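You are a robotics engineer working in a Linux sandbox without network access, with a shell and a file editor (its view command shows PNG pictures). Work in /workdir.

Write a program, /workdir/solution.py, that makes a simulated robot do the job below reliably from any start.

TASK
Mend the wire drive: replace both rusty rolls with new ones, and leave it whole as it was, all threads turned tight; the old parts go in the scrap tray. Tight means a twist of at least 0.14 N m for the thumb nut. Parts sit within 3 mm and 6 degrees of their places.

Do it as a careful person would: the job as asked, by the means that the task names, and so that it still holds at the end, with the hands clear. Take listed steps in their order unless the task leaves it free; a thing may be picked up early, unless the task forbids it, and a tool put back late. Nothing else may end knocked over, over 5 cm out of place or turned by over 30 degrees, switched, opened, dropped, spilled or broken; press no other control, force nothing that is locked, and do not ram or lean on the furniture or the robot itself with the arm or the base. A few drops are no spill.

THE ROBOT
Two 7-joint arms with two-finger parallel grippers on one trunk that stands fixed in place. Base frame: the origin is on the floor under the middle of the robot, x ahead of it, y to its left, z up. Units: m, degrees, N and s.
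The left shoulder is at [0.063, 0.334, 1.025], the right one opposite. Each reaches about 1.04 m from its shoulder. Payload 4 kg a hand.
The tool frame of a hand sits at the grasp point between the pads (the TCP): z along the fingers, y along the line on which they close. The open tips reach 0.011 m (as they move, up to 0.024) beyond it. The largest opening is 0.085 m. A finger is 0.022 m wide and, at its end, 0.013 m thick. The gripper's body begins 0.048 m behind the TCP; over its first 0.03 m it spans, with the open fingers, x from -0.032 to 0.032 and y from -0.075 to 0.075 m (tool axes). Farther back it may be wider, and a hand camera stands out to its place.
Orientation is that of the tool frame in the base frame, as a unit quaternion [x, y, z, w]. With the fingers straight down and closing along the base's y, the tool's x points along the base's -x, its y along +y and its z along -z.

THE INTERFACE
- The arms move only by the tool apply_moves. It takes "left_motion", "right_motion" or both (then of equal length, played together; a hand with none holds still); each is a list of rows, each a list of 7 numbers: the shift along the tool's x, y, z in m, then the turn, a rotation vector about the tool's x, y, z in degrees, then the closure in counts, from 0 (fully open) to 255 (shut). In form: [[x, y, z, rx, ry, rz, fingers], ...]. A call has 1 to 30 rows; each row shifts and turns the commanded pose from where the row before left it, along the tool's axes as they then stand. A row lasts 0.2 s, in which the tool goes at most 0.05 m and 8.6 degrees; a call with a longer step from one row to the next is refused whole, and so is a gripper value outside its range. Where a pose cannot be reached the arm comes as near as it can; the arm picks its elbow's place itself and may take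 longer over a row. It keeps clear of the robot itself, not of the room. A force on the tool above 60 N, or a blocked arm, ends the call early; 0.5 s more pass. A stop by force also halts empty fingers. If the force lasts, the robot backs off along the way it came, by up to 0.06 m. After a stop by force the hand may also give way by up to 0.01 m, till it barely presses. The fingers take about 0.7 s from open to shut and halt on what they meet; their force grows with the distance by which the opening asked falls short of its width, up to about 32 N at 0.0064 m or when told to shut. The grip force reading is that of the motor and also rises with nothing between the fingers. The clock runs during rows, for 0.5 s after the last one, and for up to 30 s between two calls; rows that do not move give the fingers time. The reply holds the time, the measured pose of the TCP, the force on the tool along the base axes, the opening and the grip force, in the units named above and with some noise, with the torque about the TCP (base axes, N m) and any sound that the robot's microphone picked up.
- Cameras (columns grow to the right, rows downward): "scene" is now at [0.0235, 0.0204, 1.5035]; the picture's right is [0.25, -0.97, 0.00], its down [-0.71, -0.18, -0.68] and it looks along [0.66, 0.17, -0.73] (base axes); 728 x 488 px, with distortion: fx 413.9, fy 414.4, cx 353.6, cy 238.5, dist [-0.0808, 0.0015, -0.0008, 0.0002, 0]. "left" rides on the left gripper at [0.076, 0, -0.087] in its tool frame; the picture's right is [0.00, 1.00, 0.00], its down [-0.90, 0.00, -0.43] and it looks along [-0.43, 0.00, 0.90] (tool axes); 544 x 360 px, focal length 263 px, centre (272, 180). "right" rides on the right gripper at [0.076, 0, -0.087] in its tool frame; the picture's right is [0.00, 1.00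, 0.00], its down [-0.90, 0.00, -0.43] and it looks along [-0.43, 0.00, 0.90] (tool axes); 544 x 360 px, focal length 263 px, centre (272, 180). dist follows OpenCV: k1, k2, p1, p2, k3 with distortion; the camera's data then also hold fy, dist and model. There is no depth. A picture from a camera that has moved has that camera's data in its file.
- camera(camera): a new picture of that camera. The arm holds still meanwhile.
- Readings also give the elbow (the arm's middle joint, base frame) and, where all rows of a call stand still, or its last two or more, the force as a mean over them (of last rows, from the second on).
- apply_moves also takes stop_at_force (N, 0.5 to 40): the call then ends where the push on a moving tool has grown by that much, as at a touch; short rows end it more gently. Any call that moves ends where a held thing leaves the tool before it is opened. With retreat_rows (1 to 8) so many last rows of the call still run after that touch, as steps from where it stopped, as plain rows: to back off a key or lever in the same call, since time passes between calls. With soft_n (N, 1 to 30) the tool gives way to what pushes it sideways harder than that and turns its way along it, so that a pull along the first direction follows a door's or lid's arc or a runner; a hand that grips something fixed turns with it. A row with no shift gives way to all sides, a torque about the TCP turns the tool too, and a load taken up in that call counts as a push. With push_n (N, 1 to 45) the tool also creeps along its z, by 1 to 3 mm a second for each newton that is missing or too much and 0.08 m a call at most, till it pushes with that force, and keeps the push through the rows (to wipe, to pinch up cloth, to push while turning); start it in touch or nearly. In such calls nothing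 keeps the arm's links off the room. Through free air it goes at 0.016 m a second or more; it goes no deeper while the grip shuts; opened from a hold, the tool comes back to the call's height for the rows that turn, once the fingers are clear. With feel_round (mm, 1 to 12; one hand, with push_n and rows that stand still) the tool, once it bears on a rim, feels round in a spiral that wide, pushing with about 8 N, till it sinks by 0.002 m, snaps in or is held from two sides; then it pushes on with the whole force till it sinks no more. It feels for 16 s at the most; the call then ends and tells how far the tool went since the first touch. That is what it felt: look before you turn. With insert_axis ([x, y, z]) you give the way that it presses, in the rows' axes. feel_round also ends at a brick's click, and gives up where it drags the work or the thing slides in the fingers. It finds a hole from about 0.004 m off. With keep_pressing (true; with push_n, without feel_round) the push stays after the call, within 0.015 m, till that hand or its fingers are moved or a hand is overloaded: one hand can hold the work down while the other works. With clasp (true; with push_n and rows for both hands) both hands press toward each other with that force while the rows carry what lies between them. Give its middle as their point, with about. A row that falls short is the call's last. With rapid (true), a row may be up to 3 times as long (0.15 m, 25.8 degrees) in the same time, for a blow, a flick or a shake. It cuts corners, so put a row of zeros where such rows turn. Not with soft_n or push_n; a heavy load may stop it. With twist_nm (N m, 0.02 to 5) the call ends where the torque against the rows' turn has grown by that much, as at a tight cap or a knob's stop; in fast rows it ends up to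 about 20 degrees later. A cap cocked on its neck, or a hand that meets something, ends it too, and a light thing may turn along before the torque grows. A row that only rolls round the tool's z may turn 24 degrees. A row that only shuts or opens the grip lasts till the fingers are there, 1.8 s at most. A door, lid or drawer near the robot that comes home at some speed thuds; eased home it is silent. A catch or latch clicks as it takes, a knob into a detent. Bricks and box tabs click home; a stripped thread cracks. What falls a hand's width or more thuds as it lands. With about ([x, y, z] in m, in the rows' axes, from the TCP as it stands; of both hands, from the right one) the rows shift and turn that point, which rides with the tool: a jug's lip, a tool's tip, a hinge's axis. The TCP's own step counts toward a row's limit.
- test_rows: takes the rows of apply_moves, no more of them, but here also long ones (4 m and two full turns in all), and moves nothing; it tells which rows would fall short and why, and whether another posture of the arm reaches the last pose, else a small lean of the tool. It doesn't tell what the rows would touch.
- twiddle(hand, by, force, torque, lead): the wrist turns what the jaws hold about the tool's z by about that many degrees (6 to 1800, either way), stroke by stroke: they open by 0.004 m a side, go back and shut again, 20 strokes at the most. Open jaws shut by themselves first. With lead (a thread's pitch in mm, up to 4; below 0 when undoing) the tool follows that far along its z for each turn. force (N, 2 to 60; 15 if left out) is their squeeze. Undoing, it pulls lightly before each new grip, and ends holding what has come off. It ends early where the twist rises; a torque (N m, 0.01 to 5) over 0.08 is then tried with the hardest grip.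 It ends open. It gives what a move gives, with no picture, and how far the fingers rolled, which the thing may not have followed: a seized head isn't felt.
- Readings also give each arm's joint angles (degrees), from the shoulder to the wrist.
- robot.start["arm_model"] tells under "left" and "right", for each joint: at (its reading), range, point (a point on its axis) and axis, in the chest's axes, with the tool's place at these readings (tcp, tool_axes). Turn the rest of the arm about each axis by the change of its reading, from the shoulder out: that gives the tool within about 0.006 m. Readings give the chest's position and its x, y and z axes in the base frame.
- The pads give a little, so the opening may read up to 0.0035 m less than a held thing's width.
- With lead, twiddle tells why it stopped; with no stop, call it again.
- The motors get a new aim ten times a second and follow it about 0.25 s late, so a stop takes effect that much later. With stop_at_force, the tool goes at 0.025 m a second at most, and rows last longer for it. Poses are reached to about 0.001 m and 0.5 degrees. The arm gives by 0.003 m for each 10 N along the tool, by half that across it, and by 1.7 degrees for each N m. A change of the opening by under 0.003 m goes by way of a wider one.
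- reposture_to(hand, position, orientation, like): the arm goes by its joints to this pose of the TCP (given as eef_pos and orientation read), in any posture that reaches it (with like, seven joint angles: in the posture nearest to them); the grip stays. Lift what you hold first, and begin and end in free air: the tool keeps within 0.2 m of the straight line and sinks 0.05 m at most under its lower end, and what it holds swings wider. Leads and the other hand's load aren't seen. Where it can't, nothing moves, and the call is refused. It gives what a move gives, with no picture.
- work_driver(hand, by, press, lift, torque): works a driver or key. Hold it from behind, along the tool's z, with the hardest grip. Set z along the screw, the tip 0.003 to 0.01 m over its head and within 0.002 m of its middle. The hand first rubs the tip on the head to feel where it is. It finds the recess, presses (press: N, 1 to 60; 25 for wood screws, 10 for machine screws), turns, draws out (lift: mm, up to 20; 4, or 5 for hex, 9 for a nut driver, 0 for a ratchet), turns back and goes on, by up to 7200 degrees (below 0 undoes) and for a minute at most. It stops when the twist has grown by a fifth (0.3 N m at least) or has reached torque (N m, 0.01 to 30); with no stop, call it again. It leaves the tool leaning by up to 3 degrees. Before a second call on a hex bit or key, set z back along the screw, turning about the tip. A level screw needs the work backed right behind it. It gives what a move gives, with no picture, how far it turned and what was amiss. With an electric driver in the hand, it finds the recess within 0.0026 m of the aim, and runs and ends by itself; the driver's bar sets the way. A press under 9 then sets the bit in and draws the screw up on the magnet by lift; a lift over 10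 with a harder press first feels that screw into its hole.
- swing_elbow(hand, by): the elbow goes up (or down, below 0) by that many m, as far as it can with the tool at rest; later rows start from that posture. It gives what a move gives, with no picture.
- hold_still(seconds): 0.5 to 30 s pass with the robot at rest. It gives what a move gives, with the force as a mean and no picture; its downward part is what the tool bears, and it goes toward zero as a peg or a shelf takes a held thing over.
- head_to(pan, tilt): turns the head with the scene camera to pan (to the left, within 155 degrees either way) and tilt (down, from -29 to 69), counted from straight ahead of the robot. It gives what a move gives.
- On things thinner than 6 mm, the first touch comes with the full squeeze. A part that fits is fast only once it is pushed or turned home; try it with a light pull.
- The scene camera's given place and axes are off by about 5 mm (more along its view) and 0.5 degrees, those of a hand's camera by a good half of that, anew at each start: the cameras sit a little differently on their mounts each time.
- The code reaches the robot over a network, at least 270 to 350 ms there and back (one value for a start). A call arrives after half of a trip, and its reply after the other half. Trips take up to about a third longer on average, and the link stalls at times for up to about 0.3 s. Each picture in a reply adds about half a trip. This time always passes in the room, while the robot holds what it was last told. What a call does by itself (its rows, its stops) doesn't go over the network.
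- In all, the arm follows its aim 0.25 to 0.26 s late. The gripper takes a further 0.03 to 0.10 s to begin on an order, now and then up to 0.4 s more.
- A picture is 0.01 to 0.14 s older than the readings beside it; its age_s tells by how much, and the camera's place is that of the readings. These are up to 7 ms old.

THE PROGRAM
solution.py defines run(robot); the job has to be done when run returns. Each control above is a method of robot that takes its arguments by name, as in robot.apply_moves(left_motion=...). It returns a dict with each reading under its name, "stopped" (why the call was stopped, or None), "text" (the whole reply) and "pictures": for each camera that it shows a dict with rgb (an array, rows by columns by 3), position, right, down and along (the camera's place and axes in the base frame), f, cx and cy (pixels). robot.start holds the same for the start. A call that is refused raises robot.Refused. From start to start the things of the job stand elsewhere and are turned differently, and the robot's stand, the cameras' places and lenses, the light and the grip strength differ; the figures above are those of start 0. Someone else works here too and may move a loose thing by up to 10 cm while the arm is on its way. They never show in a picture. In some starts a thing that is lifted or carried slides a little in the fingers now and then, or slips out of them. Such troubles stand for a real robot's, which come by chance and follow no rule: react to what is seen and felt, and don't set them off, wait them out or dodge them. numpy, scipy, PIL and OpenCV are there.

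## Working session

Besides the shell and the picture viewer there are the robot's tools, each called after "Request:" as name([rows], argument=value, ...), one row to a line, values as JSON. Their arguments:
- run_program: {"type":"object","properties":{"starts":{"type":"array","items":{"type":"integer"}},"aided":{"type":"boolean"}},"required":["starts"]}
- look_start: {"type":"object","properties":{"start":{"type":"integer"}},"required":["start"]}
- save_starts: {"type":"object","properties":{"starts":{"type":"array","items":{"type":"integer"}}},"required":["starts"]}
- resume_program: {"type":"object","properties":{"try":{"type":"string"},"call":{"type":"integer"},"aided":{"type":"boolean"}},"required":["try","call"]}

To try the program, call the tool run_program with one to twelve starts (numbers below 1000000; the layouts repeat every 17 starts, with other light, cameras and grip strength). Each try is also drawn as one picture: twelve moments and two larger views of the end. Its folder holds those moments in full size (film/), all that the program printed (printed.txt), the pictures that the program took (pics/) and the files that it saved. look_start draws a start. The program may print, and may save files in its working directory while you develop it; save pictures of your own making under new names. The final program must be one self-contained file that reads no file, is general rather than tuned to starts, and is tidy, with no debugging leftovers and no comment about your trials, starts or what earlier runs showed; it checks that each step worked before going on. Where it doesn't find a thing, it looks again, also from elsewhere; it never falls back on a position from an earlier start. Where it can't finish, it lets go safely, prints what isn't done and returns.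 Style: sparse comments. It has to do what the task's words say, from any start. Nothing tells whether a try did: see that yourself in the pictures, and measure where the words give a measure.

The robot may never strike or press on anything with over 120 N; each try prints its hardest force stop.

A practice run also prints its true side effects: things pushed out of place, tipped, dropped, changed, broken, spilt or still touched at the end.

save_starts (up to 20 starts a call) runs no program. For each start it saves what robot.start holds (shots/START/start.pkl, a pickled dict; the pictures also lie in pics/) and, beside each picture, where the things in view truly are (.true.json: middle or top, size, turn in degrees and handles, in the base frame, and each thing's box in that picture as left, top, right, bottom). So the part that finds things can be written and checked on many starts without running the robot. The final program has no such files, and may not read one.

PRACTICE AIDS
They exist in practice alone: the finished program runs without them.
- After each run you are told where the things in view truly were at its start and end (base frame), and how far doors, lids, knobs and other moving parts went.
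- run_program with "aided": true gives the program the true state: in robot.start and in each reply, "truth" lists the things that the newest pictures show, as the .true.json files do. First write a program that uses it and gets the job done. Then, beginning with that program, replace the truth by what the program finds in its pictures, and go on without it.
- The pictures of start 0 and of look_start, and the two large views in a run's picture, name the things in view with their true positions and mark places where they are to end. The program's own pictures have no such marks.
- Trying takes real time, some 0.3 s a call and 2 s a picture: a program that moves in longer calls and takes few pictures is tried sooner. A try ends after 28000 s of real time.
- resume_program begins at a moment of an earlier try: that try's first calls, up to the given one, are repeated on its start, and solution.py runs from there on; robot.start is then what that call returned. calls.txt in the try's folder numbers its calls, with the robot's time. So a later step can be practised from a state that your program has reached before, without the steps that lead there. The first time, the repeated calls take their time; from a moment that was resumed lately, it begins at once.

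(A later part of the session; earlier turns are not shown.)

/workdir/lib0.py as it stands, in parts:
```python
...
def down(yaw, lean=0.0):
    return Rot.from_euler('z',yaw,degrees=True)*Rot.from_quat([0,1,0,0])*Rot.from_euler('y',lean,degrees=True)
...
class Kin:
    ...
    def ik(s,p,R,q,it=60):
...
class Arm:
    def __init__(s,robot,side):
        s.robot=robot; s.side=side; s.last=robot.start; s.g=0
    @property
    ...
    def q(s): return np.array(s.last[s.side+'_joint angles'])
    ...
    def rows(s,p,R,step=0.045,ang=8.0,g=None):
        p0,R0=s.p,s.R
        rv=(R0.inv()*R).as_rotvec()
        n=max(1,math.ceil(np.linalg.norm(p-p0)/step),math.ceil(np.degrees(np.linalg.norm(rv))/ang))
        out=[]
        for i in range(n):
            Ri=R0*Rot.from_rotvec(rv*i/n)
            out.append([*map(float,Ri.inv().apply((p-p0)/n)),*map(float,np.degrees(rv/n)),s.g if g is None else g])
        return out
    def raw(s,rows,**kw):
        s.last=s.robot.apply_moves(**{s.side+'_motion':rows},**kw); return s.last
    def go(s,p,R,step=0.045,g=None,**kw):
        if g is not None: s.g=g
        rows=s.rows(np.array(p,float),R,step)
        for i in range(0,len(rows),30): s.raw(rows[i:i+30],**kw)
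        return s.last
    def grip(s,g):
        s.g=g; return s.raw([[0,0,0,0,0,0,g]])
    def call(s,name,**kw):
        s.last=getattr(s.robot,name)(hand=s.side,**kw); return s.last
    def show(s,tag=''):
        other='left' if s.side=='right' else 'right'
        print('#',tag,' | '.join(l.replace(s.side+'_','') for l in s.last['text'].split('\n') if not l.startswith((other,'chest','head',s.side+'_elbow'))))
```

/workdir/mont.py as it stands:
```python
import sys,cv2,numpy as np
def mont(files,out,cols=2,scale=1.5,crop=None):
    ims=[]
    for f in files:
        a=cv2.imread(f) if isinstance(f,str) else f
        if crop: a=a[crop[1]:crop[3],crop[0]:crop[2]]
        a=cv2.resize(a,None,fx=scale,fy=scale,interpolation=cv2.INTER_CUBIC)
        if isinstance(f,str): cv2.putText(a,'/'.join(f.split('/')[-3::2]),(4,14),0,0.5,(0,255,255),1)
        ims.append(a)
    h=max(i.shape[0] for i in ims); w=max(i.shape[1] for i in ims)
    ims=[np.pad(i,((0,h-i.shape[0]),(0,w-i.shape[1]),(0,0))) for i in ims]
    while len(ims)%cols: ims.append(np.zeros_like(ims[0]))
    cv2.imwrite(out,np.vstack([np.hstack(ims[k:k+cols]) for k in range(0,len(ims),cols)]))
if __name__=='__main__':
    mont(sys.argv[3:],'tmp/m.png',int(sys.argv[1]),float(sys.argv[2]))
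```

View /workdir/tmp/m.png

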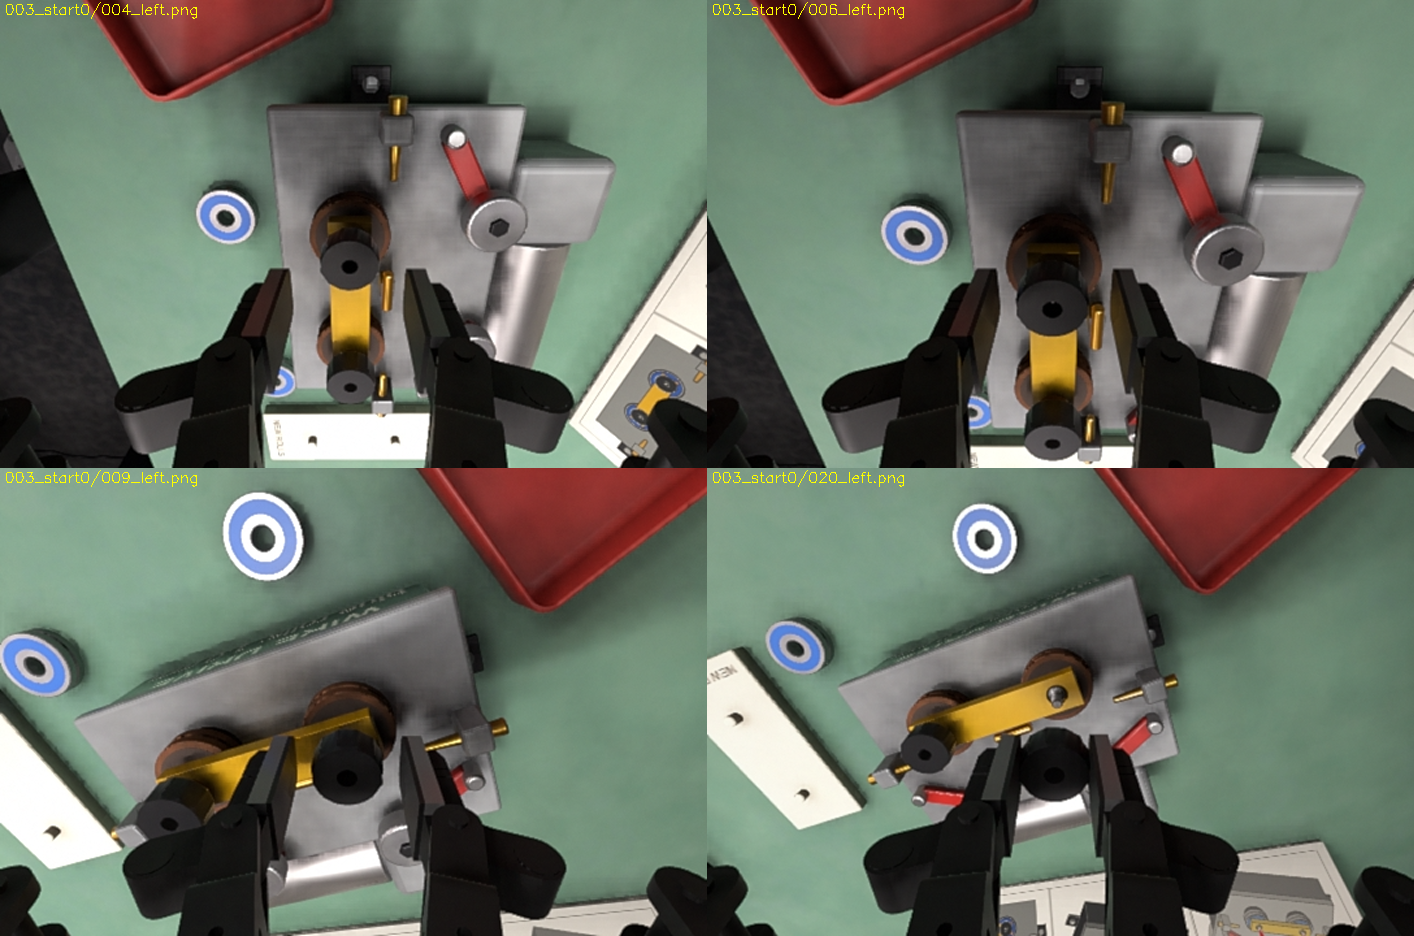

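```bash
cd /workdir; python3 - <<'EOF'
s=open('lib0.py').read()
s=s.replace('''s.last=robot.start; s.g=0''','''s.last=robot.start; s.g=0; s.sync()
    def sync(s): s.cp,s.cR=s.p,s.R''')
s=s.replace("p0,R0=s.p,s.R","p0,R0=s.cp,s.cR")
s=s.replace('''s.last=s.robot.apply_moves(**{s.side+'_motion':rows},**kw); return s.last''','''s.last=s.robot.apply_moves(**{s.side+'_motion':rows},**kw)
        for r in rows:
            s.cp=s.cp+s.cR.apply(r[:3]); s.cR=s.cR*Rot.from_rotvec(r[3:6],degrees=True)
        if s.last['stopped'] or 'push_n' in kw or 'soft_n' in kw: s.sync()
        return s.last''')
s=s.replace("**kw); return s.last\n    def show","**kw); s.sync(); return s.last\n    def show")
s=s.replace('''print('#',tag,' | '.join(l.replace(s.side+'_','') for l in s.last['text'].split('\\n') if not l.startswith((other,'chest','head',s.side+'_elbow'))))''','''print('#',tag,'err',np.round((s.p-s.cp)*1000,1),np.round((s.R*s.cR.inv()).as_rotvec(degrees=True),1),' | '.join(l.replace(s.side+'_','') for l in s.last['text'].split('\\n') if not l.startswith((other,'chest','head',s.side+'_elbow',s.side+'_orient',s.side+' joints allow'))))''')
s+='''
def cnt(w): return int(np.clip(round(255*(1-w/0.0852)),0,255))
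def truth(r,names=('thumb nut','keeper bar','rusty roll','new roll')):
    print('   T:',[(t['name'],t['centre'],t['yaw'],t['tilt']) for t in r['truth'] if t['name'] in names])
'''
open('lib0.py','w').write(s)
EOF
cat lib0.py > solution.py; cat >> solution.py <<'EOF'
def run(robot):
    L=Arm(robot,'left'); L.g=255
    cam=lambda: robot.camera(camera='left')
    R=down(-90)
    L.go([0.56,0.10,0.90],R); L.show()
    L.go([0.56,0.10,0.78],R); L.show(); cam()
    L.go([0.56,0.10,0.755],R,stop_at_force=4); L.show('down')
    L.grip(cnt(0.04)); L.show(); L.go([0.56,0.10,0.80],R); truth(cam(),['thumb nut'])
    L.go([0.56,0.10,0.90],R)
    c=np.array([0.704,0.134])
    L.go([*c,0.90],R); L.go([*c,0.852],R,step=0.02); L.show()
    roll=lambda deg,dz=0.0,g=255: [[0,0,dz/math.ceil(abs(deg)/22.5),0,0,deg/math.ceil(abs(deg)/22.5),g]]*math.ceil(abs(deg)/22.5)
    L.raw(roll(135-L.q[6],g=cnt(0.036))); L.show('wind')
    for k in range(10):
        L.grip(255); L.show('grip')
        if k==0:
            for j in range(4):
                L.raw([[0,0,0,0,0,-3,255]]+[[0]*6+[255]]*3); L.show('break')
            L.raw(roll(-258,-0.00075)); L.show('turn')
        else:
            L.raw(roll(-270,-0.00075)); L.show('turn')
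        if k>=6:
            L.raw([[0,0,-0.002,0,0,0,255]]+[[0]*6+[255]]*4); L.show('pull')
            f=L.last['left_force'][2]
            if f>-3: break
            L.raw([[0,0,0.002,0,0,0,255]])
        L.raw([[0]*6+[cnt(0.036)]]); 
        L.raw(roll(270,g=cnt(0.036))); L.show('back')
        if k%3==0: truth(cam(),['thumb nut'])
    L.g=255
    L.go(L.cp+[0,0,0.04],L.cR); truth(cam(),['thumb nut'])
    L.go([0.55,0.17,0.90],R); L.go([0.55,0.17,0.78],R)
    L.go([0.55,0.17,0.755],R,stop_at_force=4); L.show('down')
    L.grip(cnt(0.036)); L.go([0.55,0.17,0.90],R)
    L.go([0.704,0.17,0.89],R); truth(cam())
EOF
```

```text
(no output)
```

Request:
resume_program(try="003_start0", call=15, aided=true)

```text
start 0: the program ran to its end; ended at 392 s after 66 calls; force stops 0; side effects: none; picture: runs/004_start0/film.png
truly, at the start (base frame, m): new roll middle [0.636, 0.033, 0.746], turned -52.0 degrees; new roll middle [0.619, 0.189, 0.746], turned -20.0 degrees; keeper bar middle [0.704, 0.17, 0.819], turned -90.0 degrees; thumb nut middle [0.704, 0.206, 0.833], turned -90.0 degrees; thumb nut middle [0.704, 0.134, 0.833], turned -90.0 degrees; rusty roll middle [0.704, 0.206, 0.809], turned -90.0 degrees; rusty roll middle [0.704, 0.134, 0.809], turned -90.0 degrees; scrap top [0.622, 0.343, 0.744], turned -66.0 degrees; scrap tray middle [0.622, 0.343, 0.755], turned -66.0 degrees
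truly, at the end (base frame, m): new roll middle [0.636, 0.033, 0.746], turned -52.0 degrees; new roll middle [0.619, 0.189, 0.746], turned -20.0 degrees; keeper bar middle [0.704, 0.17, 0.819], turned -90.0 degrees; thumb nut middle [0.56, 0.098, 0.749], turned -88.0 degrees; thumb nut middle [0.553, 0.172, 0.749], turned 135.0 degrees; rusty roll middle [0.704, 0.206, 0.809], turned -90.0 degrees; rusty roll middle [0.704, 0.134, 0.809], turned -90.0 degrees; scrap top [0.622, 0.343, 0.744], turned -66.0 degrees; scrap tray middle [0.622, 0.343, 0.755], turned -66.0 degrees; roll board middle [0.701, -0.045, 0.75], turned -90.0 degrees; leaflet middle [1.042, 0.162, 0.873], turned -98.0 degrees

# turn err [ 0.3 -0.8  3.6] [-0.2 -0.  -0.4] time_s: 360.2 | eef_pos: [0.7043, 0.1332, 0.8616] | force: [-0.4, -0.6, -2.7] | ft_torque: [-0.16, -0.12, 0.02] | grip_width: 0.0251 | finger_force: 31.8 | joint angles: [30.9, 64.3, 48.3, 42.6, -42.5, 84.9, -124.7]
# pull err [ 0.4 -0.8  1.6] [-0.2 -0.  -0.5] time_s: 362.1 | eef_pos: [0.7044, 0.1332, 0.8616] | force: [1.7, -3.3, -4.9] | mean force: [1.39, -2.18, -4.46] | ft_torque: [-0.11, -0.1, 0.03] | grip_width: 0.0251 | finger_force: 31.4 | joint angles: [30.8, 64.3, 48.2, 42.6, -42.4, 84.9, -124.6]
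# back err [1.2 0.3 3.9] [ 0.  -0.  -0.3] time_s: 370.2 | eef_pos: [0.7052, 0.1343, 0.8619] | force: [-0.6, 0.2, 1.2] | ft_torque: [0.02, 0.01, -0.02] | grip_width: 0.0362 | finger_force: 0.1 | joint angles: [4.5, 66.6, -47.4, 39.7, 42.8, 84.7, 112.8]
# grip err [1.  0.7 4.9] [ 0.  -0.1 -0.3] time_s: 371.6 | eef_pos: [0.705, 0.1347, 0.8629] | force: [-0.6, 1.1, 1.2] | mean force: [-0.72, 0.56, 0.22] | ft_torque: [-0.01, 0.03, -0.02] | grip_width: 0.0252 | finger_force: 32.2 | joint angles: [4.5, 66.5, -47.3, 39.7, 42.7, 84.8, 112.9]
# turn err [ 0.9 -0.4  4.6] [-0.2  0.1 -0.2] time_s: 376.9 | eef_pos: [0.7049, 0.1336, 0.8633] | force: [-0.5, -1.6, 1.4] | ft_torque: [-0.03, -0.02, -0.03] | grip_width: 0.0252 | finger_force: 32.1 | joint angles: [31.4, 65.2, 52.2, 41.9, -46.1, 86.7, -124.0]
# pull err [ 1.2 -0.7  4.2] [-0.2  0.4 -0.2] time_s: 378.8 | eef_pos: [0.7052, 0.1333, 0.8649] | force: [-1.8, -1.1, 0.3] | mean force: [-1.51, -1.57, -0.47] | ft_torque: [-0.03, 0.02, 0.01] | grip_width: 0.0252 | finger_force: 32.0 | joint angles: [31.1, 65.3, 52.1, 41.2, -46.1, 87.2, -124.2]
   T: [('thumb nut', [0.56, 0.098, 0.749], -88.0, 0), ('thumb nut', [0.704, 0.134, 0.878], 170.0, 0)]
# down err [0. 0. 0.] [0. 0. 0.] time_s: 387.1 | eef_pos: [0.553, 0.1709, 0.7733] | force: [-0.1, 0.2, 0.5] | ft_torque: [0.0, 0.0, -0.01] | grip_width: 0.0252 | finger_force: 31.9 | joint angles: [41.4, 52.1, 40.8, 91.9, -40.9, 52.0, -75.2] | stopped in row 1 (left hand): the force on the tool changed by as much as was asked; the commanded pose now lies on the row's line, as far along as the tool got
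   T: [('new roll', [0.636, 0.033, 0.746], -52.0, 0), ('new roll', [0.619, 0.189, 0.746], -20.0, 0), ('keeper bar', [0.704, 0.17, 0.819], -90.0, 0), ('thumb nut', [0.56, 0.098, 0.749], -88.0, 0), ('thumb nut', [0.553, 0.172, 0.749], 135.0, 0), ('rusty roll', [0.704, 0.206, 0.809], -90.0, 0), ('rusty roll', [0.704, 0.134, 0.809], -90.0, 0)]
```

```bash
cd /workdir; cat runs/004*/printed.txt | sed 's/joint angles: //; s/finger_force/ff/; s/grip_width/w/; s/eef_pos: //; s/time_s: //; s/ft_torque/tq/'
```

```text
#  err [-0.1 -0.3 -1.5] [-0.  -0.2  0.2] 234.0 | [0.5599, 0.0997, 0.8985] | force: [-0.2, -0.3, 0.2] | tq: [0.03, 0.01, 0.03] | w: 0.0261 | ff: 31.8 | [34.2, 40.1, 17.2, 77.3, -12.1, 64.3, -105.8]
#  err [ 0.  -1.9 -1.5] [-0.  -0.   0.4] 235.6 | [0.56, 0.0981, 0.7785] | force: [-0.6, -0.4, -0.2] | tq: [-0.02, 0.0, -0.01] | w: 0.0261 | ff: 31.7 | [33.3, 49.6, 15.2, 83.5, -15.3, 48.8, -103.5]
# down err [0. 0. 0.] [0. 0. 0.] 237.8 | [0.5604, 0.0982, 0.7695] | force: [-0.5, 0.3, 1.0] | tq: [0.04, -0.01, 0.02] | w: 0.0261 | ff: 32.3 | [33.2, 50.5, 15.0, 83.6, -15.6, 47.9, -103.3] | stopped in row 1 (left hand): the force on the tool changed by as much as was asked; the commanded pose now lies on the row's line, as far along as the tool got
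#  err [ 0.1 -0.1 -0.1] [0. 0. 0.] 239.1 | [0.5605, 0.0981, 0.7694] | force: [0.7, -0.4, -1.4] | mean force: [0.11, 0.09, 0.17] | tq: [0.03, -0.02, 0.0] | w: 0.0399 | ff: 0.0 | [33.2, 50.5, 15.0, 83.6, -15.6, 47.9, -103.3]
   T: [('thumb nut', [0.56, 0.098, 0.749], -88.0, 0), ('thumb nut', [0.704, 0.134, 0.833], -90.0, 0)]
#  err [ 1.3  0.2 -0.6] [ 0.   0.  -0.2] 245.4 | [0.7053, 0.1342, 0.8514] | force: [-0.2, 0.2, -0.1] | tq: [0.03, 0.06, 0.01] | w: 0.0399 | ff: 0.0 | [22.1, 61.1, 17.1, 42.2, -15.2, 78.3, -100.3]
# wind err [1.5 1.3 1.4] [-0.1 -0.1 -0.3] 250.2 | [0.7055, 0.1353, 0.8534] | force: [-0.5, -0.1, -0.2] | tq: [-0.03, 0.04, -0.01] | w: 0.0361 | ff: 0.1 | [5.7, 65.3, -39.6, 41.0, 36.0, 81.6, 114.9]
# grip err [1.1 0.7 0.9] [ 0.  -0.1 -0.1] 251.7 | [0.7051, 0.1347, 0.8529] | force: [-0.3, -0.1, 0.0] | mean force: [0.34, 0.11, 0.06] | tq: [0.04, 0.0, -0.02] | w: 0.0265 | ff: 31.9 | [5.8, 65.4, -39.5, 40.9, 35.9, 81.7, 114.8]
# break err [1.  0.7 0.9] [ 0.1 -0.1 -0.6] 253.3 | [0.705, 0.1347, 0.8529] | force: [0.8, 0.2, 3.0] | mean force: [0.06, 0.05, 2.18] | tq: [0.07, 0.03, -0.2] | w: 0.0265 | ff: 31.8 | [6.0, 65.3, -39.0, 40.8, 35.5, 81.7, 112.4]
# break err [0.9 0.7 0.9] [ 0.2  0.1 -0.7] 255.0 | [0.7049, 0.1347, 0.8529] | force: [-0.4, -0.6, 1.9] | mean force: [0.16, -0.05, 2.69] | tq: [0.01, 0.01, -0.18] | w: 0.0265 | ff: 31.7 | [6.2, 65.3, -38.5, 40.6, 35.0, 81.8, 109.6]
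# break err [0.9 0.7 0.7] [ 0.1 -0.1 -0.4] 256.6 | [0.7049, 0.1347, 0.8527] | force: [-1.2, 2.1, 1.3] | mean force: [-0.74, 1.85, 1.28] | tq: [0.0, 0.01, -0.17] | w: 0.0257 | ff: 31.7 | [6.2, 65.2, -38.0, 40.7, 34.5, 81.6, 106.6]
# break err [0.8 0.8 0.7] [ 0.1  0.  -0.5] 258.3 | [0.7048, 0.1348, 0.8527] | force: [-0.9, 3.7, 1.3] | mean force: [-0.98, 2.81, 1.0] | tq: [0.0, 0.01, -0.1] | w: 0.0257 | ff: 32.4 | [6.4, 65.1, -37.5, 40.6, 34.0, 81.5, 103.8]
# turn err [ 0.7 -0.9  0.5] [-0.1 -0.1 -0.2] 263.3 | [0.7047, 0.1331, 0.8532] | force: [-1.8, -0.5, 0.1] | tq: [-0.04, -0.01, -0.01] | w: 0.025 | ff: 31.8 | [32.3, 66.2, 54.1, 43.1, -48.0, 85.8, -123.0]
# back err [0.6 0.5 1.1] [ 0.1 -0.1 -0.1] 269.8 | [0.7046, 0.1345, 0.8538] | force: [-0.6, -0.6, 0.2] | tq: [-0.01, 0.02, -0.03] | w: 0.0362 | ff: 0.0 | [4.6, 66.5, -45.2, 40.7, 41.1, 83.2, 113.0]
   T: [('thumb nut', [0.56, 0.098, 0.749], -88.0, 0), ('thumb nut', [0.704, 0.134, 0.834], 171.0, 0)]
# grip err [0.7 0.4 1.4] [ 0.1 -0.1 -0. ] 271.6 | [0.7047, 0.1344, 0.8541] | force: [0.7, -0.6, -0.3] | mean force: [0.23, 0.06, 0.33] | tq: [0.02, -0.02, -0.02] | w: 0.0249 | ff: 31.4 | [4.7, 66.5, -45.1, 40.7, 41.0, 83.2, 112.9]
# turn err [ 0.4 -0.6  1.3] [-0.2 -0.1 -0.1] 276.8 | [0.7044, 0.1334, 0.8548] | force: [-3.9, -0.1, 0.4] | tq: [-0.01, -0.01, -0.01] | w: 0.0249 | ff: 31.6 | [30.6, 64.2, 46.3, 43.4, -41.1, 83.4, -125.1]
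# back err [0.9 0.3 0.6] [ 0.  -0.  -0.6] 283.3 | [0.7049, 0.1343, 0.8541] | force: [0.0, 0.4, 0.6] | tq: [-0.01, 0.04, 0.03] | w: 0.0362 | ff: 0.0 | [3.1, 68.6, -53.9, 40.4, 49.0, 85.5, 111.1]
# grip err [0.7 0.3 0.7] [ 0.1  0.  -0.4] 284.6 | [0.7047, 0.1343, 0.8542] | force: [-0.1, -0.1, -0.2] | mean force: [-0.28, 0.46, 0.34] | tq: [0.02, 0.01, 0.0] | w: 0.0253 | ff: 31.8 | [3.2, 68.6, -53.7, 40.3, 48.9, 85.6, 110.9]
# turn err [ 0.3 -0.6  0.7] [-0.2 -0.1  0.1] 289.8 | [0.7043, 0.1334, 0.8549] | force: [-3.5, -0.4, -1.3] | tq: [0.06, 0.06, 0.0] | w: 0.0253 | ff: 31.8 | [32.1, 65.8, 53.3, 43.4, -47.3, 85.6, -123.4]
# back err [0.3 0.4 1. ] [ 0.  -0.1 -0.4] 296.2 | [0.7043, 0.1344, 0.8552] | force: [0.3, -0.4, -1.3] | tq: [0.02, -0.02, 0.0] | w: 0.0361 | ff: 0.1 | [3.2, 68.2, -53.0, 40.7, 48.1, 85.2, 111.1]
# grip err [0.4 0.2 1.7] [ 0.  -0.1 -0.3] 297.4 | [0.7044, 0.1342, 0.8559] | force: [0.1, 0.9, 0.5] | mean force: [-0.22, -0.18, 0.19] | tq: [-0.02, 0.03, 0.0] | w: 0.0253 | ff: 31.9 | [3.3, 68.1, -52.8, 40.6, 48.0, 85.3, 110.9]
# turn err [ 0.5 -0.3  1.4] [-0.1  0.2  0. ] 302.6 | [0.7045, 0.1337, 0.8564] | force: [-2.8, -1.5, -2.9] | tq: [-0.07, -0.08, 0.05] | w: 0.0253 | ff: 32.0 | [29.9, 64.3, 45.2, 42.3, -40.2, 84.2, -125.9]
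# back err [1.5 1.2 2.6] [ 0.  -0.1 -0.4] 309.9 | [0.7055, 0.1352, 0.8576] | force: [-0.3, 0.7, 0.4] | tq: [-0.02, 0.02, 0.02] | w: 0.0366 | ff: 0.2 | [5.1, 65.9, -43.2, 40.4, 39.1, 83.0, 114.1]
   T: [('thumb nut', [0.56, 0.098, 0.749], -88.0, 0), ('thumb nut', [0.704, 0.134, 0.836], -99.0, 0)]
# grip err [1.2 0.9 2.3] [ 0.  -0.1 -0.1] 311.9 | [0.7052, 0.1349, 0.8573] | force: [-0.7, 0.2, 0.8] | mean force: [0.01, -0.16, 0.45] | tq: [0.0, 0.0, 0.0] | w: 0.025 | ff: 32.1 | [5.1, 65.9, -43.0, 40.3, 38.9, 83.1, 113.9]
# turn err [ 0.9 -1.1  2.4] [-0.3  0.  -0.1] 317.4 | [0.7049, 0.1329, 0.8581] | force: [2.2, -1.8, -0.5] | tq: [-0.01, 0.02, -0.02] | w: 0.025 | ff: 31.8 | [32.8, 66.6, 57.3, 42.9, -50.8, 87.3, -122.4]
# back err [ 0.3 -0.1  3.2] [ 0.  -0.1 -0.1] 323.8 | [0.7043, 0.1339, 0.8589] | force: [-0.7, 0.3, -1.1] | tq: [-0.01, 0.04, -0.01] | w: 0.0364 | ff: 0.0 | [4.3, 66.8, -47.9, 40.4, 43.3, 84.3, 112.4]
# grip err [-0.1  0.1  2.7] [ 0.1  0.  -0.3] 325.2 | [0.7039, 0.1341, 0.8584] | force: [-2.1, 0.5, 0.2] | mean force: [-1.85, 0.31, 0.06] | tq: [0.02, 0.05, -0.03] | w: 0.0254 | ff: 32.0 | [4.3, 66.8, -47.8, 40.3, 43.2, 84.4, 112.6]
# turn err [-0.1  0.4  2.7] [-0.1 -0.1  0.3] 330.4 | [0.7039, 0.1344, 0.8592] | force: [-4.3, 0.7, -1.0] | tq: [0.05, -0.02, -0.01] | w: 0.0254 | ff: 31.5 | [31.1, 64.5, 49.0, 43.1, -43.2, 84.7, -124.9]
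# back err [0.9 1.1 2.9] [ 0.   0.3 -0.4] 337.4 | [0.7049, 0.1351, 0.8594] | force: [1.1, 0.0, 0.2] | tq: [-0.02, 0.01, 0.03] | w: 0.0364 | ff: 0.2 | [5.2, 66.2, -43.7, 39.4, 39.3, 84.1, 114.4]
# grip err [0.7 0.4 3.7] [ 0.   0.4 -0.3] 338.6 | [0.7047, 0.1344, 0.8602] | force: [-0.4, -0.1, 0.6] | mean force: [-0.4, 0.14, -0.03] | tq: [0.01, 0.0, -0.03] | w: 0.0251 | ff: 31.8 | [5.3, 66.1, -43.5, 39.3, 39.2, 84.2, 114.2]
# turn err [ 0.3 -0.5  3.6] [-0.2 -0.  -0.2] 343.9 | [0.7043, 0.1335, 0.8608] | force: [0.1, -1.0, -1.3] | tq: [-0.01, -0.04, 0.02] | w: 0.0251 | ff: 31.9 | [32.9, 66.4, 57.6, 43.0, -51.0, 87.5, -122.2]
# pull err [ 0.3 -0.5  1.6] [-0.3  0.  -0.2] 345.7 | [0.7043, 0.1335, 0.8608] | force: [1.8, -2.3, -3.3] | mean force: [1.81, -2.39, -3.11] | tq: [-0.06, -0.08, 0.02] | w: 0.0251 | ff: 32.2 | [32.9, 66.3, 57.5, 43.0, -50.9, 87.5, -122.1]
# back err [1.  0.1 3. ] [ 0.  -0.  -0.3] 353.3 | [0.705, 0.1341, 0.8602] | force: [-0.2, 0.0, 0.3] | tq: [0.01, 0.02, -0.06] | w: 0.0366 | ff: 0.1 | [4.3, 66.8, -47.9, 40.0, 43.2, 84.6, 112.7]
   T: [('thumb nut', [0.56, 0.098, 0.749], -88.0, 0), ('thumb nut', [0.704, 0.134, 0.838], -10.0, 0)]
# grip err [0.6 0.3 3.6] [ 0.1  0.  -0.1] 355.1 | [0.7046, 0.1343, 0.8608] | force: [-1.2, 2.4, 1.4] | mean force: [-1.16, 1.09, 0.76] | tq: [0.06, 0.03, 0.0] | w: 0.0251 | ff: 30.9 | [4.4, 66.8, -47.8, 39.8, 43.2, 84.8, 112.7]
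# turn err [ 0.3 -0.8  3.6] [-0.2 -0.  -0.4] 360.2 | [0.7043, 0.1332, 0.8616] | force: [-0.4, -0.6, -2.7] | tq: [-0.16, -0.12, 0.02] | w: 0.0251 | ff: 31.8 | [30.9, 64.3, 48.3, 42.6, -42.5, 84.9, -124.7]
# pull err [ 0.4 -0.8  1.6] [-0.2 -0.  -0.5] 362.1 | [0.7044, 0.1332, 0.8616] | force: [1.7, -3.3, -4.9] | mean force: [1.39, -2.18, -4.46] | tq: [-0.11, -0.1, 0.03] | w: 0.0251 | ff: 31.4 | [30.8, 64.3, 48.2, 42.6, -42.4, 84.9, -124.6]
# back err [1.2 0.3 3.9] [ 0.  -0.  -0.3] 370.2 | [0.7052, 0.1343, 0.8619] | force: [-0.6, 0.2, 1.2] | tq: [0.02, 0.01, -0.02] | w: 0.0362 | ff: 0.1 | [4.5, 66.6, -47.4, 39.7, 42.8, 84.7, 112.8]
# grip err [1.  0.7 4.9] [ 0.  -0.1 -0.3] 371.6 | [0.705, 0.1347, 0.8629] | force: [-0.6, 1.1, 1.2] | mean force: [-0.72, 0.56, 0.22] | tq: [-0.01, 0.03, -0.02] | w: 0.0252 | ff: 32.2 | [4.5, 66.5, -47.3, 39.7, 42.7, 84.8, 112.9]
# turn err [ 0.9 -0.4  4.6] [-0.2  0.1 -0.2] 376.9 | [0.7049, 0.1336, 0.8633] | force: [-0.5, -1.6, 1.4] | tq: [-0.03, -0.02, -0.03] | w: 0.0252 | ff: 32.1 | [31.4, 65.2, 52.2, 41.9, -46.1, 86.7, -124.0]
# pull err [ 1.2 -0.7  4.2] [-0.2  0.4 -0.2] 378.8 | [0.7052, 0.1333, 0.8649] | force: [-1.8, -1.1, 0.3] | mean force: [-1.51, -1.57, -0.47] | tq: [-0.03, 0.02, 0.01] | w: 0.0252 | ff: 32.0 | [31.1, 65.3, 52.1, 41.2, -46.1, 87.2, -124.2]
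   T: [('thumb nut', [0.56, 0.098, 0.749], -88.0, 0), ('thumb nut', [0.704, 0.134, 0.878], 170.0, 0)]
# down err [0. 0. 0.] [0. 0. 0.] 387.1 | [0.553, 0.1709, 0.7733] | force: [-0.1, 0.2, 0.5] | tq: [0.0, 0.0, -0.01] | w: 0.0252 | ff: 31.9 | [41.4, 52.1, 40.8, 91.9, -40.9, 52.0, -75.2] | stopped in row 1 (left hand): the force on the tool changed by as much as was asked; the commanded pose now lies on the row's line, as far along as the tool got
   T: [('new roll', [0.636, 0.033, 0.746], -52.0, 0), ('new roll', [0.619, 0.189, 0.746], -20.0, 0), ('keeper bar', [0.704, 0.17, 0.819], -90.0, 0), ('thumb nut', [0.56, 0.098, 0.749], -88.0, 0), ('thumb nut', [0.553, 0.172, 0.749], 135.0, 0), ('rusty roll', [0.704, 0.206, 0.809], -90.0, 0), ('rusty roll', [0.704, 0.134, 0.809], -90.0, 0)]
```

```bash
cd /workdir; cat >> lib0.py <<'EOF'
CAMP=np.array([0.076,0,-0.087]); CAMA=np.array([-0.4305,0,0.9026]); CAMD=np.array([-0.9026,0,-0.4305])
def seed(side): return [20,50,0,60,0,70,0] if side=='left' else [0,50,0,60,0,70,0]
def view(target,R,dist,up=0.12):
    d=CAMA-up*CAMD; d/=np.linalg.norm(d)
    return np.array(target)-R.apply(CAMP+d*dist)
def tilt(az,deg):
    a=math.radians(az); return Rot.from_rotvec(np.array([math.sin(a),-math.cos(a),0])*deg,degrees=True)
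def post(A,K,p,R):
    q,e=K.ik(np.array(p),R,seed(A.side))
    if e>1e-3 or abs(q[6])>170: print('no ik',np.round(p,3),np.round(q)); return False
    try: A.call('reposture_to',position=[float(x) for x in p],orientation=list(R.as_quat()),like=list(q))
    except A.robot.Refused as ex: print('refused',ex); return False
    return True
EOF
cat lib0.py > solution.py; cat >> solution.py <<'EOF'
import json
def run(robot):
    A={s:Arm(robot,s) for s in('left','right')}; K={s:Kin(robot.start,s) for s in A}
    T=robot.start['truth']
    bar=[t for t in T if t['name']=='keeper bar'][0]; c=np.array(bar['centre']); yaw=bar['yaw']+90
    m='left' if c[1]>-0.05 else 'right'
    log=[]
    def cam(s,tag):
        r=robot.camera(camera=s); log.append((tag,s,r.get('truth'))); return r
    for s,sg in(('left',1),('right',-1)):
        post(A[s],K[s],[0.25,0.60*sg,1.08],down(sg*55+180))
    cam('scene','parked')
    M=A[m]; sh=K[m].pt[1]; az=math.degrees(math.atan2(c[1]-sh[1],c[0]-sh[0]))
    tgt=c+[0,0,-0.01]
    post(M,K[m],view([c[0]-0.05*math.cos(math.radians(yaw)),c[1]-0.05*math.sin(math.radians(yaw)),0.74],tilt(az,20)*down(yaw+180),0.46),tilt(az,20)*down(yaw+180)); cam(m,'high')
    for R,d in((tilt(az,25)*down(yaw+180),0.24),(down(yaw+180),0.22),(down(yaw+90),0.21),(tilt(az,20)*down(yaw+90),0.22),(tilt(az,20)*down(yaw-90),0.22),(down(yaw-90),0.21)):
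        if post(M,K[m],view(tgt,R,d),R): cam(m,'drive')
    if abs(c[1]-0.17)<0.01 and abs(robot.start['left_eef_pos'][1]-0.3278)<0.001:
        for k in range(3): M.raw([[0]*7]); M.show('zero')
        for d in([0.01,0,0],[0,0.01,0],[-0.03,0,0.01],[-0.001,0,0],[0,0,0.0005],[0,0,0.0005],[0,-0.06,0]):
            M.go(M.cp+d,M.cR); M.show('mv'); M.raw([[0]*7]*3); M.show('zero')
        for k in range(2):
            M.raw([[0,0,0,0,0,22.5,0]]*6); M.show('roll'); M.raw([[0]*7]*3); M.show('zero')
            M.raw([[0,0,0,0,0,-22.5,0]]*6); M.show('roll'); M.grip(150); M.show('grip'); M.grip(0); M.show('grip')
    M.go(M.cp+[-0.05,0,0.03],M.cR)
    things={}
    for _,_,tr in [(0,0,T)]+log:
        for t in tr or []:
            if t['name'] in('new roll','scrap tray'): things[tuple(t['centre'])]=t['name']
    for p,n in sorted(things.items(),key=lambda x:-x[0][1] if m=='left' else x[0][1]):
        s=m if np.hypot(*(np.array(p)-K[m].pt[1])[:2])<0.72 or n=='scrap tray' else ('right' if m=='left' else 'left')
        sh=K[s].pt[1]; az=math.degrees(math.atan2(p[1]-sh[1],p[0]-sh[0]))
        if s!=m:
            sg=1 if m=='left' else -1
            post(M,K[m],[0.25,0.60*sg,1.08],down(sg*55+180))
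        for R,d in ((tilt(az,10)*down(az-100),0.27),(tilt(az,10)*down(az+100),0.27)) if n=='new roll' else ((tilt(az,20)*down(az+180),0.33),):
            if post(A[s],K[s],view(p,R,d),R): cam(s,n)
    json.dump(log,open('log.json','w'))
EOF
```

```text
(no output)
```

Request:
run_program(starts=[0,12,13,16], aided=true)

```text
start 0: the program ran to its end; ended at 133 s after 55 calls; force stops 0; side effects: none; picture: runs/005_start0/film.png
truly, at the start (base frame, m): new roll middle [0.636, 0.033, 0.746], turned -52.0 degrees; new roll middle [0.619, 0.189, 0.746], turned -20.0 degrees; keeper bar middle [0.704, 0.17, 0.819], turned -90.0 degrees; thumb nut middle [0.704, 0.206, 0.833], turned -90.0 degrees; thumb nut middle [0.704, 0.134, 0.833], turned -90.0 degrees; rusty roll middle [0.704, 0.206, 0.809], turned -90.0 degrees; rusty roll middle [0.704, 0.134, 0.809], turned -90.0 degrees; scrap top [0.622, 0.343, 0.744], turned -66.0 degrees; scrap tray middle [0.622, 0.343, 0.755], turned -66.0 degrees
truly, at the end (base frame, m): new roll middle [0.636, 0.033, 0.746], turned -52.0 degrees; new roll middle [0.619, 0.189, 0.746], turned -20.0 degrees; keeper bar middle [0.704, 0.17, 0.819], turned -90.0 degrees; thumb nut middle [0.704, 0.206, 0.833], turned -90.0 degrees; thumb nut middle [0.704, 0.134, 0.833], turned -90.0 degrees; rusty roll middle [0.704, 0.206, 0.809], turned -90.0 degrees; rusty roll middle [0.704, 0.134, 0.809], turned -90.0 degrees; scrap top [0.622, 0.343, 0.744], turned -66.0 degrees; roll board middle [0.701, -0.045, 0.75], turned -90.0 degrees; scrap tray middle [0.622, 0.343, 0.755], turned -66.0 degrees
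2, 0.03, -0.22] | ft_torque: [-0.01, -0.01, 0.02] | grip_width: 0.0852 | finger_force: 0.0 | joint angles: [7.7, 61.1, -45.9, 37.0, 39.0, 91.1, 11.6] | stops so far: 1
# roll err [-0.1  0.9 -0.2] [0.1 0.2 0. ] time_s: 78.8 | eef_pos: [0.6825, 0.1115, 0.9318] | force: [0.0, 0.3, -0.5] | ft_torque: [0.0, -0.04, -0.01] | grip_width: 0.0852 | finger_force: 0.2 | joint angles: [33.3, 59.5, 50.5, 40.0, -41.7, 92.1, -93.8] | stops so far: 1
# grip err [0.  1.  0.3] [-0.1  0.2 -0.2] time_s: 80.4 | eef_pos: [0.6826, 0.1116, 0.9323] | force: [-0.6, -0.5, -0.3] | mean force: [0.03, 0.05, 0.04] | ft_torque: [-0.03, 0.02, 0.0] | grip_width: 0.0353 | finger_force: 0.1 | joint angles: [33.3, 59.4, 50.3, 39.9, -41.5, 92.1, -93.5] | stops so far: 1
# grip err [0.  1.  0.2] [-0.1  0.2 -0.2] time_s: 81.9 | eef_pos: [0.6826, 0.1116, 0.9322] | force: [-0.9, 0.9, 0.3] | mean force: [-0.08, -0.3, -0.32] | ft_torque: [0.0, 0.01, 0.01] | grip_width: 0.0853 | finger_force: 0.0 | joint angles: [33.3, 59.5, 50.3, 39.9, -41.5, 92.1, -93.5] | stops so far: 1
# roll err [ 0.7  0.6 -0.7] [-0.1  0.1 -0.3] time_s: 84.6 | eef_pos: [0.6833, 0.1112, 0.9313] | force: [-0.1, -0.3, 0.1] | ft_torque: [0.02, 0.03, -0.02] | grip_width: 0.0853 | finger_force: 0.1 | joint angles: [7.7, 60.8, -45.0, 37.6, 38.1, 90.4, 11.9] | stops so far: 1
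# zero err [ 0.7  0.4 -0.3] [-0.1  0.1 -0.1] time_s: 86.1 | eef_pos: [0.6833, 0.111, 0.9317] | force: [0.3, 0.4, 1.1] | mean force: [-0.02, -0.05, 0.17] | ft_torque: [-0.02, -0.01, 0.02] | grip_width: 0.0853 | finger_force: 0.1 | joint angles: [7.7, 60.8, -44.8, 37.6, 38.0, 90.4, 11.7] | stops so far: 1
# roll err [0.7 0.5 0.3] [-0.2  0.2  0.2] time_s: 88.8 | eef_pos: [0.6833, 0.1111, 0.9323] | force: [0.1, 0.1, -0.6] | ft_torque: [0.01, -0.03, -0.01] | grip_width: 0.0853 | finger_force: 0.1 | joint angles: [33.2, 59.6, 50.7, 39.9, -42.1, 92.2, -93.8] | stops so far: 1
# grip err [0.8 0.8 0.4] [-0.2  0.2 -0.1] time_s: 90.3 | eef_pos: [0.6834, 0.1114, 0.9324] | force: [0.8, -0.3, 0.8] | mean force: [0.25, -0.22, -0.16] | ft_torque: [0.0, -0.02, 0.01] | grip_width: 0.0353 | finger_force: 0.1 | joint angles: [33.2, 59.5, 50.5, 39.8, -42.0, 92.2, -93.6] | stops so far: 1
# grip err [0.8 0.8 0.4] [-0.2  0.2 -0.1] time_s: 92.0 | eef_pos: [0.6834, 0.1114, 0.9324] | force: [0.2, 0.5, 0.4] | mean force: [0.05, -0.05, -0.03] | ft_torque: [-0.05, 0.0, 0.02] | grip_width: 0.0852 | finger_force: 0.0 | joint angles: [33.2, 59.5, 50.5, 39.8, -42.0, 92.2, -93.6] | stops so far: 1

start 12: the program ran to its end; ended at 94 s after 28 calls; force stops 1, the hardest at 68 N; side effects: none; picture: runs/005_start12/film.png
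truly, at the start (base frame, m): new roll middle [0.594, -0.041, 0.752], turned 44.0 degrees; new roll middle [0.572, 0.144, 0.746], turned 107.0 degrees; keeper bar middle [0.704, 0.12, 0.819], turned -90.0 degrees; thumb nut middle [0.704, 0.156, 0.833], turned -90.0 degrees; thumb nut middle [0.704, 0.084, 0.833], turned -90.0 degrees; rusty roll middle [0.704, 0.156, 0.809], turned -90.0 degrees; rusty roll middle [0.704, 0.084, 0.809], turned -90.0 degrees; scrap top [0.747, 0.351, 0.744], turned -69.0 degrees; roll board middle [0.613, -0.111, 0.75], turned -119.0 degrees; scrap tray middle [0.747, 0.351, 0.755], turned -69.0 degrees
truly, at the end (base frame, m): new roll middle [0.594, -0.041, 0.752], turned 44.0 degrees; new roll middle [0.572, 0.144, 0.746], turned 107.0 degrees; keeper bar middle [0.704, 0.12, 0.819], turned -90.0 degrees; thumb nut middle [0.704, 0.156, 0.833], turned -90.0 degrees; thumb nut middle [0.704, 0.084, 0.833], turned -90.0 degrees; rusty roll middle [0.704, 0.156, 0.809], turned -90.0 degrees; rusty roll middle [0.704, 0.084, 0.809], turned -90.0 degrees; scrap top [0.747, 0.351, 0.744], turned -69.0 degrees; roll board middle [0.613, -0.111, 0.75], turned -119.0 degrees; leaflet middle [0.994, 0.087, 0.873], turned -74.0 degrees

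start 13: the program ran to its end; ended at 84 s after 28 calls; force stops 0; side effects: none; picture: runs/005_start13/film.png
truly, at the start (base frame, m): new roll middle [0.405, -0.401, 0.746], turned 23.0 degrees; new roll middle [0.391, -0.671, 0.756], turned 16.0 degrees; keeper bar middle [0.512, -0.483, 0.819], turned -135.0 degrees; thumb nut middle [0.538, -0.458, 0.833], turned -135.0 degrees; thumb nut middle [0.487, -0.509, 0.833], turned -135.0 degrees; rusty roll middle [0.538, -0.458, 0.809], turned -135.0 degrees; rusty roll middle [0.487, -0.509, 0.809], turned -135.0 degrees; scrap top [0.591, -0.263, 0.744], turned -137.0 degrees; roll board middle [0.387, -0.618, 0.75], turned -128.0 degrees; scrap tray middle [0.591, -0.263, 0.755], turned -137.0 degrees
truly, at the end (base frame, m): new roll middle [0.405, -0.401, 0.746], turned 23.0 degrees; new roll middle [0.391, -0.671, 0.756], turned 16.0 degrees; keeper bar middle [0.512, -0.483, 0.819], turned -135.0 degrees; thumb nut middle [0.538, -0.458, 0.833], turned -135.0 degrees; thumb nut middle [0.487, -0.509, 0.833], turned -135.0 degrees; rusty roll middle [0.538, -0.458, 0.809], turned -135.0 degrees; rusty roll middle [0.487, -0.509, 0.809], turned -135.0 degrees; scrap top [0.591, -0.263, 0.744], turned -137.0 degrees; scrap tray middle [0.591, -0.263, 0.755], turned -137.0 degrees; roll board middle [0.387, -0.618, 0.75], turned -128.0 degrees

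start 16: the program ran to its end; ended at 86 s after 28 calls; force stops 0; side effects: none; picture: runs/005_start16/film.png
truly, at the start (base frame, m): new roll middle [0.744, -0.267, 0.75], turned -39.0 degrees; new roll middle [0.567, -0.498, 0.758], turned -57.0 degrees; keeper bar middle [0.653, -0.342, 0.819], turned -135.0 degrees; thumb nut middle [0.679, -0.317, 0.833], turned -135.0 degrees; thumb nut middle [0.628, -0.368, 0.833], turned -135.0 degrees; rusty roll middle [0.679, -0.317, 0.809], turned -135.0 degrees; rusty roll middle [0.628, -0.368, 0.809], turned -135.0 degrees; scrap top [0.779, -0.123, 0.744], turned -165.0 degrees; roll board middle [0.51, -0.455, 0.75], turned -149.0 degrees
truly, at the end (base frame, m): new roll middle [0.744, -0.267, 0.75], turned -39.0 degrees; new roll middle [0.567, -0.498, 0.758], turned -57.0 degrees; keeper bar middle [0.653, -0.342, 0.819], turned -135.0 degrees; thumb nut middle [0.679, -0.317, 0.833], turned -135.0 degrees; thumb nut middle [0.628, -0.368, 0.833], turned -135.0 degrees; rusty roll middle [0.679, -0.317, 0.809], turned -135.0 degrees; rusty roll middle [0.628, -0.368, 0.809], turned -135.0 degrees; scrap top [0.779, -0.123, 0.744], turned -165.0 degrees; scrap tray middle [0.779, -0.123, 0.755], turned -165.0 degrees
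```

```bash
cd /workdir; ls runs; cat runs/005*/printed.txt | cut -c1-60; tail -qn1 runs/00[5-8]*/calls.txt; grep -h "no ik\|refused" runs/00[5-8]*/printed.txt; ls runs/005*/ runs/005*/pics/*.png; ls -l --time-style=full-iso runs/00[5-8]*/film.png
```

```text
002_start0
003_start0
004_start0
005_start0
005_start12
005_start13
005_start16
# zero err [-0.1  0.  -0.1] [0. 0. 0.] time_s: 51.2 | eef_po
# zero err [ 0.   0.  -0.1] [0. 0. 0.] time_s: 52.3 | eef_po
# zero err [-0.1  0.  -0.1] [0. 0. 0.] time_s: 53.4 | eef_po
# mv err [ 0.8  1.3 -0.5] [-0.2  0.5  0. ] time_s: 54.4 | ee
# zero err [ 0.9  1.1 -0.4] [-0.2  0.3 -0. ] time_s: 55.9 | 
# mv err [1.8 0.9 0.8] [-0.2  0.3 -0. ] time_s: 56.9 | eef_p
# zero err [1.7 0.6 0.5] [-0.2  0.5  0. ] time_s: 58.4 | eef
# mv err [-0.1  0.7  1.2] [-0.2  0.2 -0.1] time_s: 59.6 | ee
# zero err [0.1 0.8 0.6] [-0.2  0.5 -0.1] time_s: 61.0 | eef
# mv err [-0.1  0.4  0.7] [-0.2  0.5 -0.1] time_s: 62.1 | ee
# zero err [0.  0.5 0.6] [-0.2  0.5 -0.1] time_s: 63.5 | eef
# mv err [0.2 0.3 1.1] [-0.2  0.3 -0.1] time_s: 64.6 | eef_p
# zero err [0.1 0.4 1.1] [-0.2  0.5 -0.1] time_s: 66.0 | eef
# mv err [0.1 0.4 0.6] [-0.2  0.5 -0.1] time_s: 67.1 | eef_p
# zero err [0.1 0.4 0.6] [-0.2  0.5 -0.1] time_s: 68.6 | eef
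# mv err [-0.6  0.1 -0.1] [-0.   0.3 -0.1] time_s: 69.8 | ee
# zero err [-0.6  0.   0.7] [-0.2  0.3 -0.1] time_s: 71.3 | 
# roll err [1.3 1.4 0.9] [-0.1  0.2 -0.1] time_s: 74.5 | eef
# zero err [1.1 1.  0.7] [-0.1  0.2 -0.1] time_s: 76.0 | eef
# roll err [-0.1  0.9 -0.2] [0.1 0.2 0. ] time_s: 78.8 | eef
# grip err [0.  1.  0.3] [-0.1  0.2 -0.2] time_s: 80.4 | eef
# grip err [0.  1.  0.2] [-0.1  0.2 -0.2] time_s: 81.9 | eef
# roll err [ 0.7  0.6 -0.7] [-0.1  0.1 -0.3] time_s: 84.6 | 
# zero err [ 0.7  0.4 -0.3] [-0.1  0.1 -0.1] time_s: 86.1 | 
# roll err [0.7 0.5 0.3] [-0.2  0.2  0.2] time_s: 88.8 | eef
# grip err [0.8 0.8 0.4] [-0.2  0.2 -0.1] time_s: 90.3 | eef
# grip err [0.8 0.8 0.4] [-0.2  0.2 -0.1] time_s: 92.0 | eef
55 133.0 s camera
28 93.2 s camera
28 83.9 s camera
28 86.0 s camera
runs/005_start0/pics/000_left.png
runs/005_start0/pics/000_right.png
runs/005_start0/pics/000_scene.png
runs/005_start0/pics/005_scene.png
runs/005_start0/pics/007_left.png
runs/005_start0/pics/010_left.png
runs/005_start0/pics/012_left.png
runs/005_start0/pics/015_left.png
runs/005_start0/pics/017_left.png
runs/005_start0/pics/020_left.png
runs/005_start0/pics/022_left.png
runs/005_start0/pics/061_left.png
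runs/005_start0/pics/064_left.png
runs/005_start0/pics/067_left.png
runs/005_start0/pics/070_left.png
runs/005_start0/pics/073_left.png
runs/005_start12/pics/000_left.png
runs/005_start12/pics/000_right.png
runs/005_start12/pics/000_scene.png
runs/005_start12/pics/004_scene.png
runs/005_start12/pics/007_left.png
runs/005_start12/pics/009_left.png
runs/005_start12/pics/012_left.png
runs/005_start12/pics/015_left.png
runs/005_start12/pics/017_left.png
runs/005_start12/pics/020_left.png
runs/005_start12/pics/022_left.png
runs/005_start12/pics/027_left.png
runs/005_start12/pics/030_left.png
runs/005_start12/pics/033_left.png
runs/005_start12/pics/036_left.png
runs/005_start12/pics/039_left.png
runs/005_start13/pics/000_left.png
runs/005_start13/pics/000_right.png
runs/005_start13/pics/000_scene.png
runs/005_start13/pics/004_scene.png
runs/005_start13/pics/006_right.png
runs/005_start13/pics/009_right.png
runs/005_start13/pics/011_right.png
runs/005_start13/pics/014_right.png
runs/005_start13/pics/016_right.png
runs/005_start13/pics/019_right.png
runs/005_start13/pics/021_right.png
runs/005_start13/pics/025_right.png
runs/005_start13/pics/028_right.png
runs/005_start13/pics/031_right.png
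runs/005_start13/pics/034_right.png
runs/005_start13/pics/037_right.png
runs/005_start16/pics/000_left.png
runs/005_start16/pics/000_right.png
runs/005_start16/pics/000_scene.png
runs/005_start16/pics/004_scene.png
runs/005_start16/pics/006_right.png
runs/005_start16/pics/009_right.png
runs/005_start16/pics/011_right.png
runs/005_start16/pics/014_right.png
runs/005_start16/pics/016_right.png
runs/005_start16/pics/019_right.png
runs/005_start16/pics/021_right.png
runs/005_start16/pics/025_right.png
runs/005_start16/pics/028_right.png
runs/005_start16/pics/031_right.png
runs/005_start16/pics/034_right.png
runs/005_start16/pics/037_right.png

runs/005_start0/:
calls.txt
film
film.png
log.json
pics
printed.txt
solution.py

runs/005_start12/:
calls.txt
film
film.png
log.json
pics
printed.txt
solution.py

runs/005_start13/:
calls.txt
film
film.png
log.json
pics
printed.txt
solution.py

runs/005_start16/:
calls.txt
film
film.png
log.json
pics
printed.txt
solution.py
-rw-r--r-- 1 agent agent 1313347 1970-01-01 00:00:00.000000000 +0000 runs/005_start0/film.png
-rw-r--r-- 1 agent agent 1359340 1970-01-01 00:00:00.000000000 +0000 runs/005_start12/film.png
-rw-r--r-- 1 agent agent 1309109 1970-01-01 00:00:00.000000000 +0000 runs/005_start13/film.png
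-rw-r--r-- 1 agent agent 1252759 1970-01-01 00:00:00.000000000 +0000 runs/005_start16/film.png
```

```bash
cd /workdir; cat runs/005_start12/calls.txt | cut -c1-300 | tr '\n' ';'; echo; head -20 runs/005_start0/calls.txt | cut -c1-300| tr '\n' ';'; head -1 runs/005_start0/printed.txt; ls runs/005_start12/film; python3 mont.py 4 0.8 $(ls runs/005_start12/pics/*.png | sed -n '4,15p')
```

```text
1 4.2 s reposture_to;2 12.3 s reposture_to;3 12.7 s camera;4 18.2 s reposture_to;5 18.6 s camera;6 21.4 s reposture_to;7 21.7 s camera;8 25.8 s reposture_to;9 26.2 s camera;10 32.0 s reposture_to;11 32.4 s camera;12 36.0 s reposture_to;13 36.4 s camera;14 46.6 s reposture_to;15 47.1 s camera;16 50.7 s reposture_to;17 51.1 s camera;18 52.5 s apply_moves;19 59.1 s reposture_to;20 59.5 s camera;21 64.6 s reposture_to;22 65.0 s camera;23 74.0 s reposture_to;24 74.4 s camera;25 83.5 s reposture_to;26 83.8 s camera;27 92.9 s reposture_to;28 93.2 s camera;
1 6.1 s reposture_to;2 14.0 s reposture_to;3 14.4 s camera;4 17.8 s reposture_to;5 18.1 s camera;6 20.9 s reposture_to;7 21.3 s camera;8 25.2 s reposture_to;9 25.5 s camera;10 31.3 s reposture_to;11 31.7 s camera;12 35.1 s reposture_to;13 35.5 s camera;14 45.8 s reposture_to;15 46.2 s camera;16 49.6 s reposture_to;17 50.0 s camera;18 51.2 s apply_moves;19 52.3 s apply_moves;20 53.4 s apply_moves;# zero err [-0.1  0.  -0.1] [0. 0. 0.] time_s: 51.2 | eef_pos: [0.7035, 0.1606, 0.9209] | force: [0.8, 0.0, 1.0] | mean force: [-0.01, -0.18, 0.58] | ft_torque: [0.01, -0.01, 0.01] | grip_width: 0.0852 | finger_force: 0.1 | joint angles: [15.4, 56.5, 2.3, 38.4, -1.8, 84.9, -104.1] | stops so far: 1
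00_0s.png
01_13s.png
02_13s.png
03_26s.png
04_32s.png
05_47s.png
06_53s.png
07_59s.png
08_65s.png
09_84s.png
10_93s.png
11_94s.png
```

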